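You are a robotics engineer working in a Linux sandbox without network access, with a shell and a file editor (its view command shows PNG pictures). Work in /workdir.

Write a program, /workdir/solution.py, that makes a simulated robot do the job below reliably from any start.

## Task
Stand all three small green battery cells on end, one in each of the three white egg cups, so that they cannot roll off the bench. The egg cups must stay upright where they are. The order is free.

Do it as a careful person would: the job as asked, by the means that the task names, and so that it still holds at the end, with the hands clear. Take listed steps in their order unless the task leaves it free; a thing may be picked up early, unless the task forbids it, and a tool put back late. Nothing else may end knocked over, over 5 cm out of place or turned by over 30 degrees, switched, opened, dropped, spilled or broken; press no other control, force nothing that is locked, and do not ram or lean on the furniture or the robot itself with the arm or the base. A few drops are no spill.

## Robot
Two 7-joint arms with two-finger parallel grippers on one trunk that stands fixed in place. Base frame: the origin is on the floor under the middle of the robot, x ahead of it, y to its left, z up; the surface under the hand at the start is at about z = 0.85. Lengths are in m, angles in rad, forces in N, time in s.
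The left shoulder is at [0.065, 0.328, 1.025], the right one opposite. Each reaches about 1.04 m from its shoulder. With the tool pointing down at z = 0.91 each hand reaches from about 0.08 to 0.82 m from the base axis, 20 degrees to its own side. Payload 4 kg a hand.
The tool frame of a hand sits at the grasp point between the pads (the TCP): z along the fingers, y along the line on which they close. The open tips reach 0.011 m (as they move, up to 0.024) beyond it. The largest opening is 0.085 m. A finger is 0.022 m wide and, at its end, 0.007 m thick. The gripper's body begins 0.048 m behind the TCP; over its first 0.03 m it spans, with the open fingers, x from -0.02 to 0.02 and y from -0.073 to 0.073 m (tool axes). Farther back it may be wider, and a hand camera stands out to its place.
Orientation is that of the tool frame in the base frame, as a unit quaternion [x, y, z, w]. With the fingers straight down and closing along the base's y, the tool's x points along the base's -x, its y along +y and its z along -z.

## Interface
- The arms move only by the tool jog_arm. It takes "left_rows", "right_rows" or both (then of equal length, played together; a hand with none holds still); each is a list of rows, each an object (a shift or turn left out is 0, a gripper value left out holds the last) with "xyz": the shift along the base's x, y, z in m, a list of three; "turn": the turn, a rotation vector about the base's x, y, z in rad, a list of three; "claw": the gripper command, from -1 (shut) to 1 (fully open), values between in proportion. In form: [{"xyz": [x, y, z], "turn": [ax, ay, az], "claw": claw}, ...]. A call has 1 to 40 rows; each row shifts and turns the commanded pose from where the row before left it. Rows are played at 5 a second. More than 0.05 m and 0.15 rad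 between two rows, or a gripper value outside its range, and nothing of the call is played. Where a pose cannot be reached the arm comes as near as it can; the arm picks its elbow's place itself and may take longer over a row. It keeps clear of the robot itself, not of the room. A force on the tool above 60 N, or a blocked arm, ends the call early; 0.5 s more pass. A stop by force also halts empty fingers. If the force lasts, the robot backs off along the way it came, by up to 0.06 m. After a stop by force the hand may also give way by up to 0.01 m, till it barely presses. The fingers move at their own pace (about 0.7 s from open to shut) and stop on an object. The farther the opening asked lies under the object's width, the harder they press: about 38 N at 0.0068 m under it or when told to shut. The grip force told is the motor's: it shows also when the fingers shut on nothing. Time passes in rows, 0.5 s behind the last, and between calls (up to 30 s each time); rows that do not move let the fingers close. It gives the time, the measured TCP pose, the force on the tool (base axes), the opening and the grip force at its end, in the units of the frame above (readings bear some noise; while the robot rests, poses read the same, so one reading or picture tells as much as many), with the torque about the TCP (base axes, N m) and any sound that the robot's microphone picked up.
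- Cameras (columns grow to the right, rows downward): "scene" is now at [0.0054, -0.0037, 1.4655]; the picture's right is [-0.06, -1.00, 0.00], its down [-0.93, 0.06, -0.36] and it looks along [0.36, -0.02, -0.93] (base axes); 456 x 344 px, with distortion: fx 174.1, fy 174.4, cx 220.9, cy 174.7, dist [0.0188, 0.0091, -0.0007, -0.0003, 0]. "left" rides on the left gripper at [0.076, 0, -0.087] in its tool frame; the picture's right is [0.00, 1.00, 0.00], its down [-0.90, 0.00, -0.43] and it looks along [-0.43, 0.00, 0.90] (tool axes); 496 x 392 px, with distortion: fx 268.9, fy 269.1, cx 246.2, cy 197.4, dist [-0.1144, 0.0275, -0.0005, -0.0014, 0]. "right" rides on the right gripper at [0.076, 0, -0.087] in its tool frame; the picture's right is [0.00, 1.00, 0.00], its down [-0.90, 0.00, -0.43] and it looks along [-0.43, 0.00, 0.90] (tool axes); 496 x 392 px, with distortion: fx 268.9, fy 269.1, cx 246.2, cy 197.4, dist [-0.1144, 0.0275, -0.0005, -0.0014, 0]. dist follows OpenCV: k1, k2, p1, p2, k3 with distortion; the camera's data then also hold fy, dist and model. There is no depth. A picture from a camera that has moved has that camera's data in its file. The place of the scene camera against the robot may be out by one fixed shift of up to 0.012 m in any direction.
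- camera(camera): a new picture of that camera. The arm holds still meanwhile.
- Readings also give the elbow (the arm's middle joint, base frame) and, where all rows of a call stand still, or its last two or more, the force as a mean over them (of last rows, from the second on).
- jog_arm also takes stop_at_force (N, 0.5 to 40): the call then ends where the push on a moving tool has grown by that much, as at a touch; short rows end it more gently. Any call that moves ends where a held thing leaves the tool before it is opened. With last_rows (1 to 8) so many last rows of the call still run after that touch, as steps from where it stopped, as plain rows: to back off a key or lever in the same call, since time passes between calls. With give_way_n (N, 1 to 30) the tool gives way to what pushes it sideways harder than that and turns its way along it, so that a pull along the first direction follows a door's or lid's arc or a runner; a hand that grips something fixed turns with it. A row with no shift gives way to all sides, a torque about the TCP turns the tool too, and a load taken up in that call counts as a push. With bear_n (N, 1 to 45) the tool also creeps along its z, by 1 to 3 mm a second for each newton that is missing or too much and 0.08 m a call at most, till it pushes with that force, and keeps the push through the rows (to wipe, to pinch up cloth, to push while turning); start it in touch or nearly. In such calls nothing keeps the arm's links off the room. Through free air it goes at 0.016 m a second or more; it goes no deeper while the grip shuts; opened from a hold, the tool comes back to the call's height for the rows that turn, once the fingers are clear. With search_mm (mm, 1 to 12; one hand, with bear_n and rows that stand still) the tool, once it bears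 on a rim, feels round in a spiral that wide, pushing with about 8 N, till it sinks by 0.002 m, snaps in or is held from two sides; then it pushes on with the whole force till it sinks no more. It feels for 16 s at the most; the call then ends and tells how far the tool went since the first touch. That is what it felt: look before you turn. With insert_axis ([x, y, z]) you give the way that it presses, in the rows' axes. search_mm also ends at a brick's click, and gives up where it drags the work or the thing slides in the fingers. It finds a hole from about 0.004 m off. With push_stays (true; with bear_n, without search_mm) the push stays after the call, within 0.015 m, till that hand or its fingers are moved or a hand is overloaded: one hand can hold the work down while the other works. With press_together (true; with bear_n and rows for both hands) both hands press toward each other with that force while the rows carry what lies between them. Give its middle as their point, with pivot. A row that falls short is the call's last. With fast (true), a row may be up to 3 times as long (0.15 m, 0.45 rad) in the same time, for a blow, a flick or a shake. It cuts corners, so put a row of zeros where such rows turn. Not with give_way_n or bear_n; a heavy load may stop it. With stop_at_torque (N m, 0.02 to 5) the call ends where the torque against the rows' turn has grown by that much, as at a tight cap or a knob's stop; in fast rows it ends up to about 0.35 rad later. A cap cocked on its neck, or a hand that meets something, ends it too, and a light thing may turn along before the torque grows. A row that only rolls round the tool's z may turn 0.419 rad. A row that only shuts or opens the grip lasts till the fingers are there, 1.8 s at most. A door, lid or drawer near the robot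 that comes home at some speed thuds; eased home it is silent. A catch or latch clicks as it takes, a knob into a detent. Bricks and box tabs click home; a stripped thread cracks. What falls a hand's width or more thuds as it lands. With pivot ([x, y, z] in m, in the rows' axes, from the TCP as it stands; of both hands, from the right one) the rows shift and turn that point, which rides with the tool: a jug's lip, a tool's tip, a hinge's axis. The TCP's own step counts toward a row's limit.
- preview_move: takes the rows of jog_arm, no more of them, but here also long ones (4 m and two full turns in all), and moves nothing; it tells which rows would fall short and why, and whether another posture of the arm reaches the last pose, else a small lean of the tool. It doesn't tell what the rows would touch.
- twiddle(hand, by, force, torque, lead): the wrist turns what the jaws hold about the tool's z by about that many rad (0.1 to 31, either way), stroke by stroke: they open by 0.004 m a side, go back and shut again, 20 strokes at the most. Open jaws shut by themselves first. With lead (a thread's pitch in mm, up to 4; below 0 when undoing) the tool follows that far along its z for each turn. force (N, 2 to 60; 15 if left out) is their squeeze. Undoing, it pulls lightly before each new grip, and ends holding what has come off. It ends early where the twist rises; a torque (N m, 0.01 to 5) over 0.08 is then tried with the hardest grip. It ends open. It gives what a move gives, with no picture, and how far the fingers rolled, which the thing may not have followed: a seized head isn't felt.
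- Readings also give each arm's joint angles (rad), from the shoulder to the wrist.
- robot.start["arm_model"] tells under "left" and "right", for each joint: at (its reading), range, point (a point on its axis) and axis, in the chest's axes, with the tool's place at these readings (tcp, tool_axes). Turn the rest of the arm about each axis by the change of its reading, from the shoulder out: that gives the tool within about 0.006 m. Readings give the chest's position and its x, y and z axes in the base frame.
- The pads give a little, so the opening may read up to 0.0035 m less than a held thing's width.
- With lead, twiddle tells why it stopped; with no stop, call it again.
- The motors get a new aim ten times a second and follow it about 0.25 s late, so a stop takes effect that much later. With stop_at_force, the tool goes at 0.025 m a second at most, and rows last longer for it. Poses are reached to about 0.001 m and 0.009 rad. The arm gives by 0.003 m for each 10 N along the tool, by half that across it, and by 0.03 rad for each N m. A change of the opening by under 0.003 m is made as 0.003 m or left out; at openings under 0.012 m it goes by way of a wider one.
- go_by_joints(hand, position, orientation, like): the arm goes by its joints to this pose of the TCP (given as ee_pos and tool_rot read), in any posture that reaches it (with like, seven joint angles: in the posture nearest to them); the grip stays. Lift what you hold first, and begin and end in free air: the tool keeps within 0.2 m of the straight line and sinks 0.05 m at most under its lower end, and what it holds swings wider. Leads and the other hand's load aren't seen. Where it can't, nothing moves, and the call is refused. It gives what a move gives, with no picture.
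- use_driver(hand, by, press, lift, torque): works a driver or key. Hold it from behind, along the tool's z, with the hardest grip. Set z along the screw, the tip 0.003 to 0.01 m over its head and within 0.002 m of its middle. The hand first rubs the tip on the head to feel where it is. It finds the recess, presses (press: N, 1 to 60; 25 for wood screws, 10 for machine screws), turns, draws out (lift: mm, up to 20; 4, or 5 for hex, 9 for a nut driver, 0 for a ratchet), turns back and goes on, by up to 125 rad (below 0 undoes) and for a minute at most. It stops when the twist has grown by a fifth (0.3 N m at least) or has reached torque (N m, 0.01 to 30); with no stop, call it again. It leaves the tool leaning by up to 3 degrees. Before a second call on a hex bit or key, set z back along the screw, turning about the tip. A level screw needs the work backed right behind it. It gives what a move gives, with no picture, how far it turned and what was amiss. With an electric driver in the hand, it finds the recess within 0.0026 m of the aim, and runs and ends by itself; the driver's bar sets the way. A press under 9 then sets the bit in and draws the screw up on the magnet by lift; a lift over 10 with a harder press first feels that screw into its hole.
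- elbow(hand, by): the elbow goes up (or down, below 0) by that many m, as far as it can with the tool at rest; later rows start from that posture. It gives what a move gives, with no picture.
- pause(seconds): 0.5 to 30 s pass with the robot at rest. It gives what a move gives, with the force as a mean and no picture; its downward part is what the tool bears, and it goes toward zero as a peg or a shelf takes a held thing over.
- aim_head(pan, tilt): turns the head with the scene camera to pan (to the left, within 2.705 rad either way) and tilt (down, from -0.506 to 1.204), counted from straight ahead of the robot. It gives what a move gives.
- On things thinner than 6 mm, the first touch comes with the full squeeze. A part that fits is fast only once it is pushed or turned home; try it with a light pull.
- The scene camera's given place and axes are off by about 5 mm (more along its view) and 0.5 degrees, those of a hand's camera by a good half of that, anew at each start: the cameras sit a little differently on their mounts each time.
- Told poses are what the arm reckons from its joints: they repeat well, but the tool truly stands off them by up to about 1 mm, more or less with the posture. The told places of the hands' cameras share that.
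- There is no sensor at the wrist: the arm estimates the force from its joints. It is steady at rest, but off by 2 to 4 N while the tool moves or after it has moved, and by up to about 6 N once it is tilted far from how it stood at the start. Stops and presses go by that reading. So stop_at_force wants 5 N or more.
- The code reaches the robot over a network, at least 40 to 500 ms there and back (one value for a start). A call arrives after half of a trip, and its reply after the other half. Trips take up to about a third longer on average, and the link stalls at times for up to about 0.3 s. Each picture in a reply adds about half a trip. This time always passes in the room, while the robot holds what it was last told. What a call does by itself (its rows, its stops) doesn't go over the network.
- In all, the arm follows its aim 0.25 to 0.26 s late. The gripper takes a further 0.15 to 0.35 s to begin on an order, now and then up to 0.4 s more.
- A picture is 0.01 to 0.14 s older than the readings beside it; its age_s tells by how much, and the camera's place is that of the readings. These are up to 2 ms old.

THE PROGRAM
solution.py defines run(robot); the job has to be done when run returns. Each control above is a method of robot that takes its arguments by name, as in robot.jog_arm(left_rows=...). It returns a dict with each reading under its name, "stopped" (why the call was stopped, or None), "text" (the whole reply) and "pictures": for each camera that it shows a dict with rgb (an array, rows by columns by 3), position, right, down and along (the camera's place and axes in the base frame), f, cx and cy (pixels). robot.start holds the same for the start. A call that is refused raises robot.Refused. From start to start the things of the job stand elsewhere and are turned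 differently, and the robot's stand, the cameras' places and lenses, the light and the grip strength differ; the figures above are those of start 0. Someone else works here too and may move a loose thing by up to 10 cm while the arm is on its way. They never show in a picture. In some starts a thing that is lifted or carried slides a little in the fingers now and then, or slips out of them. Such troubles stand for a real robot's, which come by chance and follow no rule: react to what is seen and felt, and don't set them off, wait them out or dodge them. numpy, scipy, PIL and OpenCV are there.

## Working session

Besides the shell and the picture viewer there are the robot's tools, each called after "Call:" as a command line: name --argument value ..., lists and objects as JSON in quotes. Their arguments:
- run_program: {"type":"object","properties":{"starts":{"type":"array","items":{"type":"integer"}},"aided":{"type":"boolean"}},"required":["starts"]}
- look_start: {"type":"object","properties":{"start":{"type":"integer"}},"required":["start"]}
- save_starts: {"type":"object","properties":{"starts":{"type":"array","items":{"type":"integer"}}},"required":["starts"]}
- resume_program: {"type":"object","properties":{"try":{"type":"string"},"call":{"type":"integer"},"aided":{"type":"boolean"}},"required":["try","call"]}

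Start 0 reads:
time_s: 0.0
left_ee_pos: [0.4207, 0.3443, 1.122]
left_tool_rot: [0.0, 1.0, 0.0, 0.001]
left_force: [0.0, 0.0, 0.0]
left_wrist_torque: [0.0, 0.0, 0.0]
left_opening: 0.0853
left_finger_force: 0.1
left_joint angles: [1.97, -0.351, 1.625, 1.527, 0.351, 1.592, 2.808]
left_elbow: [0.1251, 0.4531, 1.422]
right_ee_pos: [0.4485, -0.1012, 1.103]
right_tool_rot: [0.0, 1.0, 0.0, 0.0]
right_force: [0.0, 0.0, 0.0]
right_wrist_torque: [0.0, 0.0, 0.0]
right_opening: 0.0853
right_finger_force: 0.1
right_joint angles: [0.279, 0.358, -0.386, 1.262, 0.133, 1.545, 2.496]
right_elbow: [0.2009, -0.2958, 1.42]
chest position: [0.0001, -0.0001, 1.0249]
chest axes: [[1.0, -0.0002, 0.0], [0.0002, 1.0, 0.0], [0.0, 0.0, 1.0]]
head pan, tilt: [-0.061, 1.201]
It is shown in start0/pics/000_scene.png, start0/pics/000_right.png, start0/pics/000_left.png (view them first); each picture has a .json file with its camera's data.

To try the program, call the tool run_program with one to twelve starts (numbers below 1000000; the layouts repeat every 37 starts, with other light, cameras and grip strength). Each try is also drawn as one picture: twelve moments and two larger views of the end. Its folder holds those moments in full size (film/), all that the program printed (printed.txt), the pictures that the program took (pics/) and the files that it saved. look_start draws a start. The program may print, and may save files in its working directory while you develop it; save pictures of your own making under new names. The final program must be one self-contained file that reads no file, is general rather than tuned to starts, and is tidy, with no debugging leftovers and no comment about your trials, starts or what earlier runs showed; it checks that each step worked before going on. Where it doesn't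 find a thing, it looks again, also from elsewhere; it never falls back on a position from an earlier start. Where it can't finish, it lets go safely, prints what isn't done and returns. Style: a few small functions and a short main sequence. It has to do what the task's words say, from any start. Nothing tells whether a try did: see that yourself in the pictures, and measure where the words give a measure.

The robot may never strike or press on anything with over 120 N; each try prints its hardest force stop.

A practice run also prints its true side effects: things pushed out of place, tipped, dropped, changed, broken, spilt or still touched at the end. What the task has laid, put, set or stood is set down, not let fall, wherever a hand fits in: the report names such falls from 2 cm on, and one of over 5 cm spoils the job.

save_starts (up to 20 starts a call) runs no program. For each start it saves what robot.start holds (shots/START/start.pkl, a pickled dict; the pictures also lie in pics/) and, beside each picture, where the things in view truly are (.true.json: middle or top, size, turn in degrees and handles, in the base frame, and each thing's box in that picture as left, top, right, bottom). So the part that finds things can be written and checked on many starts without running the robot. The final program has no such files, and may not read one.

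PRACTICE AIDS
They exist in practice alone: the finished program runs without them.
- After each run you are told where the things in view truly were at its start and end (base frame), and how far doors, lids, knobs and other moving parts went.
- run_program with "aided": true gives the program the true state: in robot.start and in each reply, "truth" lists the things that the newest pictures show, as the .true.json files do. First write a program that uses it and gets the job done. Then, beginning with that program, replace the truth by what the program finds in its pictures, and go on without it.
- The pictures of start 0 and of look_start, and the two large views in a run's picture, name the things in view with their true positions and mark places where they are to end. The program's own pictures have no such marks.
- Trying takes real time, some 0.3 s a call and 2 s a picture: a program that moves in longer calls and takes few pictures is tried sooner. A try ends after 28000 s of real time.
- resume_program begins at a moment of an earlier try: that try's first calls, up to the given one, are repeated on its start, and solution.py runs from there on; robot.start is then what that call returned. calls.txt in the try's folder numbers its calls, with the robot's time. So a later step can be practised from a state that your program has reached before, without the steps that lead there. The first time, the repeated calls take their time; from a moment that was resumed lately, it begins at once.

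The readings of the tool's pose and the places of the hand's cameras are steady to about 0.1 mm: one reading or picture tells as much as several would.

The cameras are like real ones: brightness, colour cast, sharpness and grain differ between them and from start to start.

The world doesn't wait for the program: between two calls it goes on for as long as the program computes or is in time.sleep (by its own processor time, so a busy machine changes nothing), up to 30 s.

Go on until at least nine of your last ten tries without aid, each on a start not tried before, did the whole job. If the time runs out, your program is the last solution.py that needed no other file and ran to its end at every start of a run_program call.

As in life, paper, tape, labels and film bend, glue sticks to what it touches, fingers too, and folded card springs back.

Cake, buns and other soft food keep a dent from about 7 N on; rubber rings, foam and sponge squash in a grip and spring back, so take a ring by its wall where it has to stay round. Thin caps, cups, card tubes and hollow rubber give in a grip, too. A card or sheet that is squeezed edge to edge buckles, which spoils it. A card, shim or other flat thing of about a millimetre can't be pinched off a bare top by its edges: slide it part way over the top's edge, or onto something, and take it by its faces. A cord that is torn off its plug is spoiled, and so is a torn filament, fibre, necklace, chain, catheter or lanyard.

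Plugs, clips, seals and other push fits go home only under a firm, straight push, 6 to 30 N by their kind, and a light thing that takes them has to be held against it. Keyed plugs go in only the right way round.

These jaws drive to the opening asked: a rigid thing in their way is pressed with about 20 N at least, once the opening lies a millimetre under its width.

```bash
cd /workdir; ls -laR . | head -50; cat start0/pics/*.json; nproc; python3 -c "import cv2, scipy, numpy, sys; print(cv2.__version__, scipy.__version__, numpy.__version__, sys.version)"
```

```text
.:
total 16
drwxr-xr-x  4 agent agent 4096 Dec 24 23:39 .
drwxr-xr-x 22 root  root  4096 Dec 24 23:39 ..
drwxr-xr-x  2 agent agent 4096 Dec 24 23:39 pics
drwxr-xr-x  3 agent agent 4096 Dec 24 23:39 start0

./pics:
total 8
drwxr-xr-x 2 agent agent 4096 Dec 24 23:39 .
drwxr-xr-x 4 agent agent 4096 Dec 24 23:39 ..

./start0:
total 12
drwxr-xr-x 3 agent agent 4096 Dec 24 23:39 .
drwxr-xr-x 4 agent agent 4096 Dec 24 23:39 ..
drwxr-xr-x 2 agent agent 4096 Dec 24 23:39 pics

./start0/pics:
total 816
drwxr-xr-x 2 agent agent   4096 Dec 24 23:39 .
drwxr-xr-x 3 agent agent   4096 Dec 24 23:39 ..
-rw-r--r-- 1 agent agent    274 Jan  1  1970 000_left.json
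-rw-r--r-- 1 agent agent 261730 Jan  1  1970 000_left.png
-rw-r--r-- 1 agent agent    278 Jan  1  1970 000_right.json
-rw-r--r-- 1 agent agent 297222 Jan  1  1970 000_right.png
-rw-r--r-- 1 agent agent    278 Jan  1  1970 000_scene.json
-rw-r--r-- 1 agent agent 252292 Jan  1  1970 000_scene.png
{"position": [0.3437, 0.3432, 1.2083], "right": [0.0003, 1.0, -0.0005], "down": [0.9024, -0.0, 0.4309], "along": [0.4309, -0.0005, -0.9024], "f": 268.9, "cx": 246.2, "cy": 197.4, "fy": 269.1, "dist": [-0.1144, 0.0275, -0.0005, -0.0014, 0], "model": "radial", "age_s": 0.046}{"position": [0.3725, -0.1006, 1.1899], "right": [0.0006, 1.0, -0.0004], "down": [0.9031, -0.0003, 0.4294], "along": [0.4294, -0.0007, -0.9031], "f": 268.9, "cx": 246.2, "cy": 197.4, "fy": 269.1, "dist": [-0.1144, 0.0275, -0.0005, -0.0014, 0], "model": "radial", "age_s": 0.016}{"position": [0.0054, -0.0037, 1.4655], "right": [-0.0604, -0.9982, 0.0], "down": [-0.9303, 0.0563, -0.3624], "along": [0.3617, -0.0219, -0.932], "f": 174.1, "cx": 220.9, "cy": 174.7, "fy": 174.4, "dist": [0.0188, 0.0091, -0.0007, -0.0003, 0], "model": "radial", "age_s": 0.034}2
4.12.0 1.16.1 2.3.5 3.13.15 (main, Aug  5 2026, 12:25:43) [GCC 15.3.0]
```

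View /workdir/start0/pics/000_scene.png

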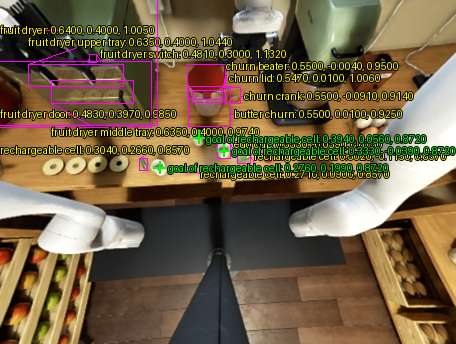

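View /workdir/start0/pics/000_right.png

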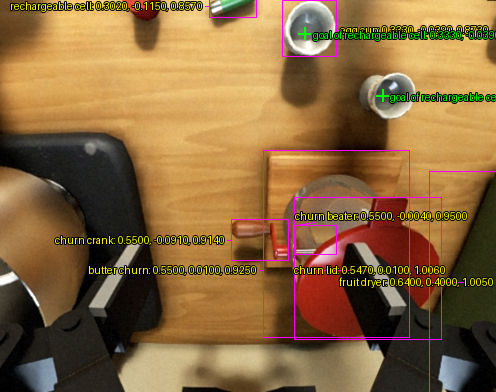

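View /workdir/start0/pics/000_left.png

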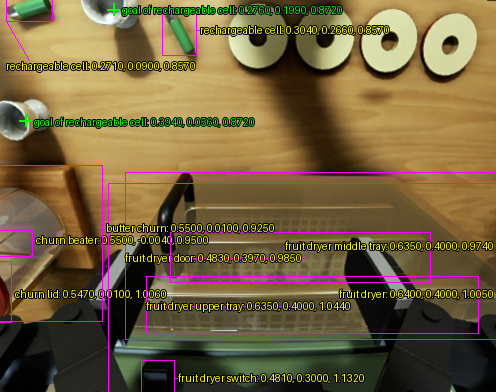

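Call:
save_starts --starts '[0,1,2,3,4,5,6,7,8,9,10,11,12,13,14,15,16,17,18,19]'

```text
shots/0: start.pkl, pics/000_scene.true.json, pics/000_right.true.json, pics/000_left.true.json
shots/1: start.pkl, pics/000_scene.true.json, pics/000_right.true.json, pics/000_left.true.json
shots/2: start.pkl, pics/000_scene.true.json, pics/000_right.true.json, pics/000_left.true.json
shots/3: start.pkl, pics/000_scene.true.json, pics/000_right.true.json, pics/000_left.true.json
shots/4: start.pkl, pics/000_scene.true.json, pics/000_right.true.json, pics/000_left.true.json
shots/5: start.pkl, pics/000_scene.true.json, pics/000_right.true.json, pics/000_left.true.json
shots/6: start.pkl, pics/000_scene.true.json, pics/000_right.true.json, pics/000_left.true.json
shots/7: start.pkl, pics/000_scene.true.json, pics/000_right.true.json, pics/000_left.true.json
shots/8: start.pkl, pics/000_scene.true.json, pics/000_right.true.json, pics/000_left.true.json
shots/9: start.pkl, pics/000_scene.true.json, pics/000_right.true.json, pics/000_left.true.json
shots/10: start.pkl, pics/000_scene.true.json, pics/000_right.true.json, pics/000_left.true.json
shots/11: start.pkl, pics/000_scene.true.json, pics/000_right.true.json, pics/000_left.true.json
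shots/12: start.pkl, pics/000_scene.true.json, pics/000_right.true.json, pics/000_left.true.json
shots/13: start.pkl, pics/000_scene.true.json, pics/000_right.true.json, pics/000_left.true.json
shots/14: start.pkl, pics/000_scene.true.json, pics/000_right.true.json, pics/000_left.true.json
shots/15: start.pkl, pics/000_scene.true.json, pics/000_right.true.json, pics/000_left.true.json
shots/16: start.pkl, pics/000_scene.true.json, pics/000_right.true.json, pics/000_left.true.json
shots/17: start.pkl, pics/000_scene.true.json, pics/000_right.true.json, pics/000_left.true.json
shots/18: start.pkl, pics/000_scene.true.json, pics/000_right.true.json, pics/000_left.true.json
shots/19: start.pkl, pics/000_scene.true.json, pics/000_right.true.json, pics/000_left.true.json
```

```bash
cd /workdir; ls -R shots/0; cat shots/0/pics/000_scene.true.json; echo; python3 -c "
import pickle
s=pickle.load(open('shots/0/start.pkl','rb'))
for k,v in s.items():
    if k=='pictures':
        for c,p in v.items(): print(c,{a:(b.shape if hasattr(b,'shape') and a=='rgb' else b) for a,b in p.items()})
    else: print(k,repr(v))
"
```

```text
shots/0:
pics
start.pkl

shots/0/pics:
000_left.json
000_left.png
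000_left.true.json
000_right.json
000_right.png
000_right.true.json
000_scene.json
000_scene.png
000_scene.true.json
{"time_s": 0.0, "things": [{"name": "rechargeable cell", "centre": [0.304, 0.266, 0.857], "size": [0.013, 0.05, 0.013], "yaw": -64.0, "tilt": 0, "foot_top_z": [0.85, 0.863], "box": [139, 158, 147, 170]}, {"name": "egg cup", "top": [0.276, 0.199, 0.872], "size": [0.025, 0.025], "yaw": -158.0}, {"name": "rechargeable cell", "centre": [0.271, 0.09, 0.857], "size": [0.013, 0.05, 0.013], "yaw": 11.0, "tilt": 0, "foot_top_z": [0.85, 0.863], "box": [183, 166, 196, 172]}, {"name": "egg cup", "top": [0.394, 0.056, 0.872], "size": [0.025, 0.025], "yaw": -149.0}, {"name": "rechargeable cell", "centre": [0.302, -0.115, 0.857], "size": [0.013, 0.05, 0.013], "yaw": 19.0, "tilt": 0, "foot_top_z": [0.85, 0.863], "box": [237, 155, 250, 163]}, {"name": "egg cup", "top": [0.333, -0.039, 0.872], "size": [0.025, 0.025], "yaw": 35.0}, {"name": "fruit dryer switch", "centre": [0.481, 0.3, 1.132], "handles": [[0.476, 0.3, 1.13]], "moves": "turns", "axis": [0.0, 1.0, 0.0], "pivot": [0.49, 0.3, 1.135], "now": -0.0, "shut_open": [0.0, 36.0], "box": [89, 54, 96, 62]}, {"name": "fruit dryer door", "centre": [0.483, 0.397, 0.985], "handles": [[0.448, 0.28, 0.985]], "moves": "turns", "axis": [0.0, 0.0, -1.0], "pivot": [0.478, 0.55, 0.85], "now": 0.0, "shut_open": [0.0, 120.0], "box": [-2, 61, 151, 127]}, {"name": "churn lid", "centre": [0.547, 0.01, 1.006], "handles": [[0.47, 0.01, 1.006]], "moves": "turns", "axis": [0.0, 1.0, 0.0], "pivot": [0.622, 0.01, 1.006], "now": -0.0, "shut_open": [0.0, 100.0], "box": [187, 64, 225, 99]}, {"name": "churn beater", "centre": [0.55, -0.004, 0.95], "moves": "turns", "axis": [0.0, 1.0, 0.0], "pivot": [0.55, 0.01, 0.95], "now": -0.0, "shut_open": [0.0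, 360.0], "box": [192, 90, 222, 102]}, {"name": "churn crank", "centre": [0.55, -0.091, 0.914], "handles": [[0.55, -0.098, 0.905]], "moves": "turns", "axis": [0.0, 1.0, 0.0], "pivot": [0.55, -0.056, 0.95], "now": -0.0, "shut_open": [0.0, 360.0], "box": [225, 87, 240, 103]}, {"name": "fruit dryer upper tray", "centre": [0.635, 0.4, 1.044], "handles": [[0.501, 0.4, 1.054]], "moves": "slides", "axis": [-1.0, 0.0, 0.0], "now": 0.0, "shut_open": [0.0, 0.2], "box": [28, 64, 123, 86]}, {"name": "fruit dryer", "centre": [0.64, 0.4, 1.005], "size": [0.3, 0.3, 0.31], "yaw": -90.0, "tilt": 0, "foot_top_z": [0.85, 1.16], "box": [-28, -15, 157, 125]}, {"name": "fruit dryer middle tray", "centre": [0.635, 0.4, 0.974], "handles": [[0.501, 0.4, 0.984]], "moves": "slides", "axis": [-1.0, 0.0, 0.0], "now": 0.0, "shut_open": [0.0, 0.2], "box": [51, 80, 133, 103]}, {"name": "butter churn", "centre": [0.55, 0.01, 0.925], "size": [0.17, 0.17, 0.15], "yaw": -90.0, "tilt": 0, "foot_top_z": [0.85, 1.0], "box": [188, 86, 230, 126]}, {"name": "egg cup", "centre": [0.333, -0.039, 0.873], "size": [0.048, 0.042, 0.046], "yaw": 35.0, "tilt": 0, "foot_top_z": [0.85, 0.896], "box": [217, 142, 230, 158]}]}
stopped None
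text 'time_s: 0.0\nleft_ee_pos: [0.4207, 0.3443, 1.122]\nleft_tool_rot: [0.0, 1.0, 0.0, 0.001]\nleft_force: [0.0, 0.0, 0.0]\nleft_wrist_torque: [0.0, 0.0, 0.0]\nleft_opening: 0.0853\nleft_finger_force: 0.1\nleft_joint angles: [1.97, -0.351, 1.625, 1.527, 0.351, 1.592, 2.808]\nleft_elbow: [0.1251, 0.4531, 1.422]\nright_ee_pos: [0.4485, -0.1012, 1.103]\nright_tool_rot: [0.0, 1.0, 0.0, 0.0]\nright_force: [0.0, 0.0, 0.0]\nright_wrist_torque: [0.0, 0.0, 0.0]\nright_opening: 0.0853\nright_finger_force: 0.1\nright_joint angles: [0.279, 0.358, -0.386, 1.262, 0.133, 1.545, 2.496]\nright_elbow: [0.2009, -0.2958, 1.42]\nchest position: [0.0001, -0.0001, 1.0249]\nchest axes: [[1.0, -0.0002, 0.0], [0.0002, 1.0, 0.0], [0.0, 0.0, 1.0]]\nhead pan, tilt: [-0.061, 1.201]'
time_s 0.0
left_ee_pos [0.4207, 0.3443, 1.122]
left_tool_rot [0.0, 1.0, 0.0, 0.001]
left_force [0.0, 0.0, 0.0]
left_wrist_torque [0.0, 0.0, 0.0]
left_opening 0.0853
left_finger_force 0.1
left_joint angles [1.97, -0.351, 1.625, 1.527, 0.351, 1.592, 2.808]
left_elbow [0.1251, 0.4531, 1.422]
right_ee_pos [0.4485, -0.1012, 1.103]
right_tool_rot [0.0, 1.0, 0.0, 0.0]
right_force [0.0, 0.0, 0.0]
right_wrist_torque [0.0, 0.0, 0.0]
right_opening 0.0853
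right_finger_force 0.1
right_joint angles [0.279, 0.358, -0.386, 1.262, 0.133, 1.545, 2.496]
right_elbow [0.2009, -0.2958, 1.42]
chest position [0.0001, -0.0001, 1.0249]
chest axes [[1.0, -0.0002, 0.0], [0.0002, 1.0, 0.0], [0.0, 0.0, 1.0]]
head pan, tilt [-0.061, 1.201]
scene {'position': array([ 0.0054, -0.0037,  1.4655]), 'right': array([-0.0604, -0.9982,  0.    ]), 'down': array([-0.9303,  0.0563, -0.3624]), 'along': array([ 0.3617, -0.0219, -0.932 ]), 'f': 174.1, 'cx': 220.9, 'cy': 174.7, 'fy': 174.4, 'dist': array([ 0.0188,  0.0091, -0.0007, -0.0003,  0.    ]), 'model': 'radial', 'age_s': 0.034, 'rgb': (344, 456, 3)}
right {'position': array([ 0.3725, -0.1006,  1.1899]), 'right': array([ 6.e-04,  1.e+00, -4.e-04]), 'down': array([ 9.031e-01, -3.000e-04,  4.294e-01]), 'along': array([ 4.294e-01, -7.000e-04, -9.031e-01]), 'f': 268.9, 'cx': 246.2, 'cy': 197.4, 'fy': 269.1, 'dist': array([-0.1144,  0.0275, -0.0005, -0.0014,  0.    ]), 'model': 'radial', 'age_s': 0.016, 'rgb': (392, 496, 3)}
left {'position': array([0.3437, 0.3432, 1.2083]), 'right': array([ 3.e-04,  1.e+00, -5.e-04]), 'down': array([ 0.9024, -0.    ,  0.4309]), 'along': array([ 4.309e-01, -5.000e-04, -9.024e-01]), 'f': 268.9, 'cx': 246.2, 'cy': 197.4, 'fy': 269.1, 'dist': array([-0.1144,  0.0275, -0.0005, -0.0014,  0.    ]), 'model': 'radial', 'age_s': 0.046, 'rgb': (392, 496, 3)}
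arm_model {'left': {'at': [1.96995, -0.35064, 1.62543, 1.52664, 0.35099, 1.59157, 2.80858], 'range': [[-3.05433, 3.05433], [-2.19911, 2.19911], [-3.05433, 3.05433], [0.03491, 2.53073], [-3.05433, 3.05433], [-2.04204, 2.04204], [-3.05433, 3.05433]], 'point': [[0.06, 0.33, -0.1284], [0.065, 0.3279, 0.0], [0.0989, 0.392, 0.1976], [0.125, 0.4529, 0.3974], [0.3199, 0.3792, 0.4043], [0.42, 0.3445, 0.4067], [0.4203, 0.3443, 0.2392]], 'axis': [[0.0, 0.0, -1.0], [0.9214, -0.3887, 0.0], [0.1335, 0.3164, 0.9392], [0.3142, 0.8853, -0.3429], [0.9449, -0.3265, 0.0227], [0.3266, 0.9452, 0.0009], [0.0021, 0.0002, -1.0]], 'slides': [False, False, False, False, False, False, False], 'tcp': [0.4206, 0.3444, 0.0972], 'tool_axes': [[-1.0, -0.0002, -0.0021], [-0.0002, 1.0, 0.0002], [0.0021, 0.0002, -1.0]]}, 'right': {'at': [0.27873, 0.35849, -0.38624, 1.26205, 0.13265, 1.54514, 2.49565], 'range': [[-3.05433, 3.05433], [-2.19911, 2.19911], [-3.05433, 3.05433], [0.03491, 2.53073], [-3.05433, 3.05433], [-2.04204, 2.04204], [-3.05433, 3.05433]], 'point': [[0.06, -0.33, -0.1284], [0.0615, -0.3352, 0.0], [0.1342, -0.321, 0.197], [0.2014, -0.2956, 0.3948], [0.364, -0.1651, 0.3904], [0.4484, -0.1012, 0.3878], [0.4484, -0.101, 0.2203]], 'axis': [[0.0, 0.0, 1.0], [-0.2752, 0.9614, 0.0], [-0.3373, -0.0966, -0.9364], [-0.5941, 0.7935, 0.1322], [-0.7982, -0.6018, 0.0252], [-0.602, 0.7985, 0.0], [-0.0004, -0.0003, 1.0]], 'slides': [False, False, False, False, False, False, False], 'tcp': [0.4484, -0.101, 0.0783], 'tool_axes': [[-1.0, -0.0001, -0.0004], [-0.0001, 1.0, 0.0003], [0.0004, 0.0003, -1.0]]}}
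```

Call:
save_starts --starts '[20,21,22,23,24,25,26]'

```text
shots/20: start.pkl, pics/000_scene.true.json, pics/000_right.true.json, pics/000_left.true.json
shots/21: start.pkl, pics/000_scene.true.json, pics/000_right.true.json, pics/000_left.true.json
shots/22: start.pkl, pics/000_scene.true.json, pics/000_right.true.json, pics/000_left.true.json
shots/23: start.pkl, pics/000_scene.true.json, pics/000_right.true.json, pics/000_left.true.json
shots/24: start.pkl, pics/000_scene.true.json, pics/000_right.true.json, pics/000_left.true.json
shots/25: start.pkl, pics/000_scene.true.json, pics/000_right.true.json, pics/000_left.true.json
shots/26: start.pkl, pics/000_scene.true.json, pics/000_right.true.json, pics/000_left.true.json
```

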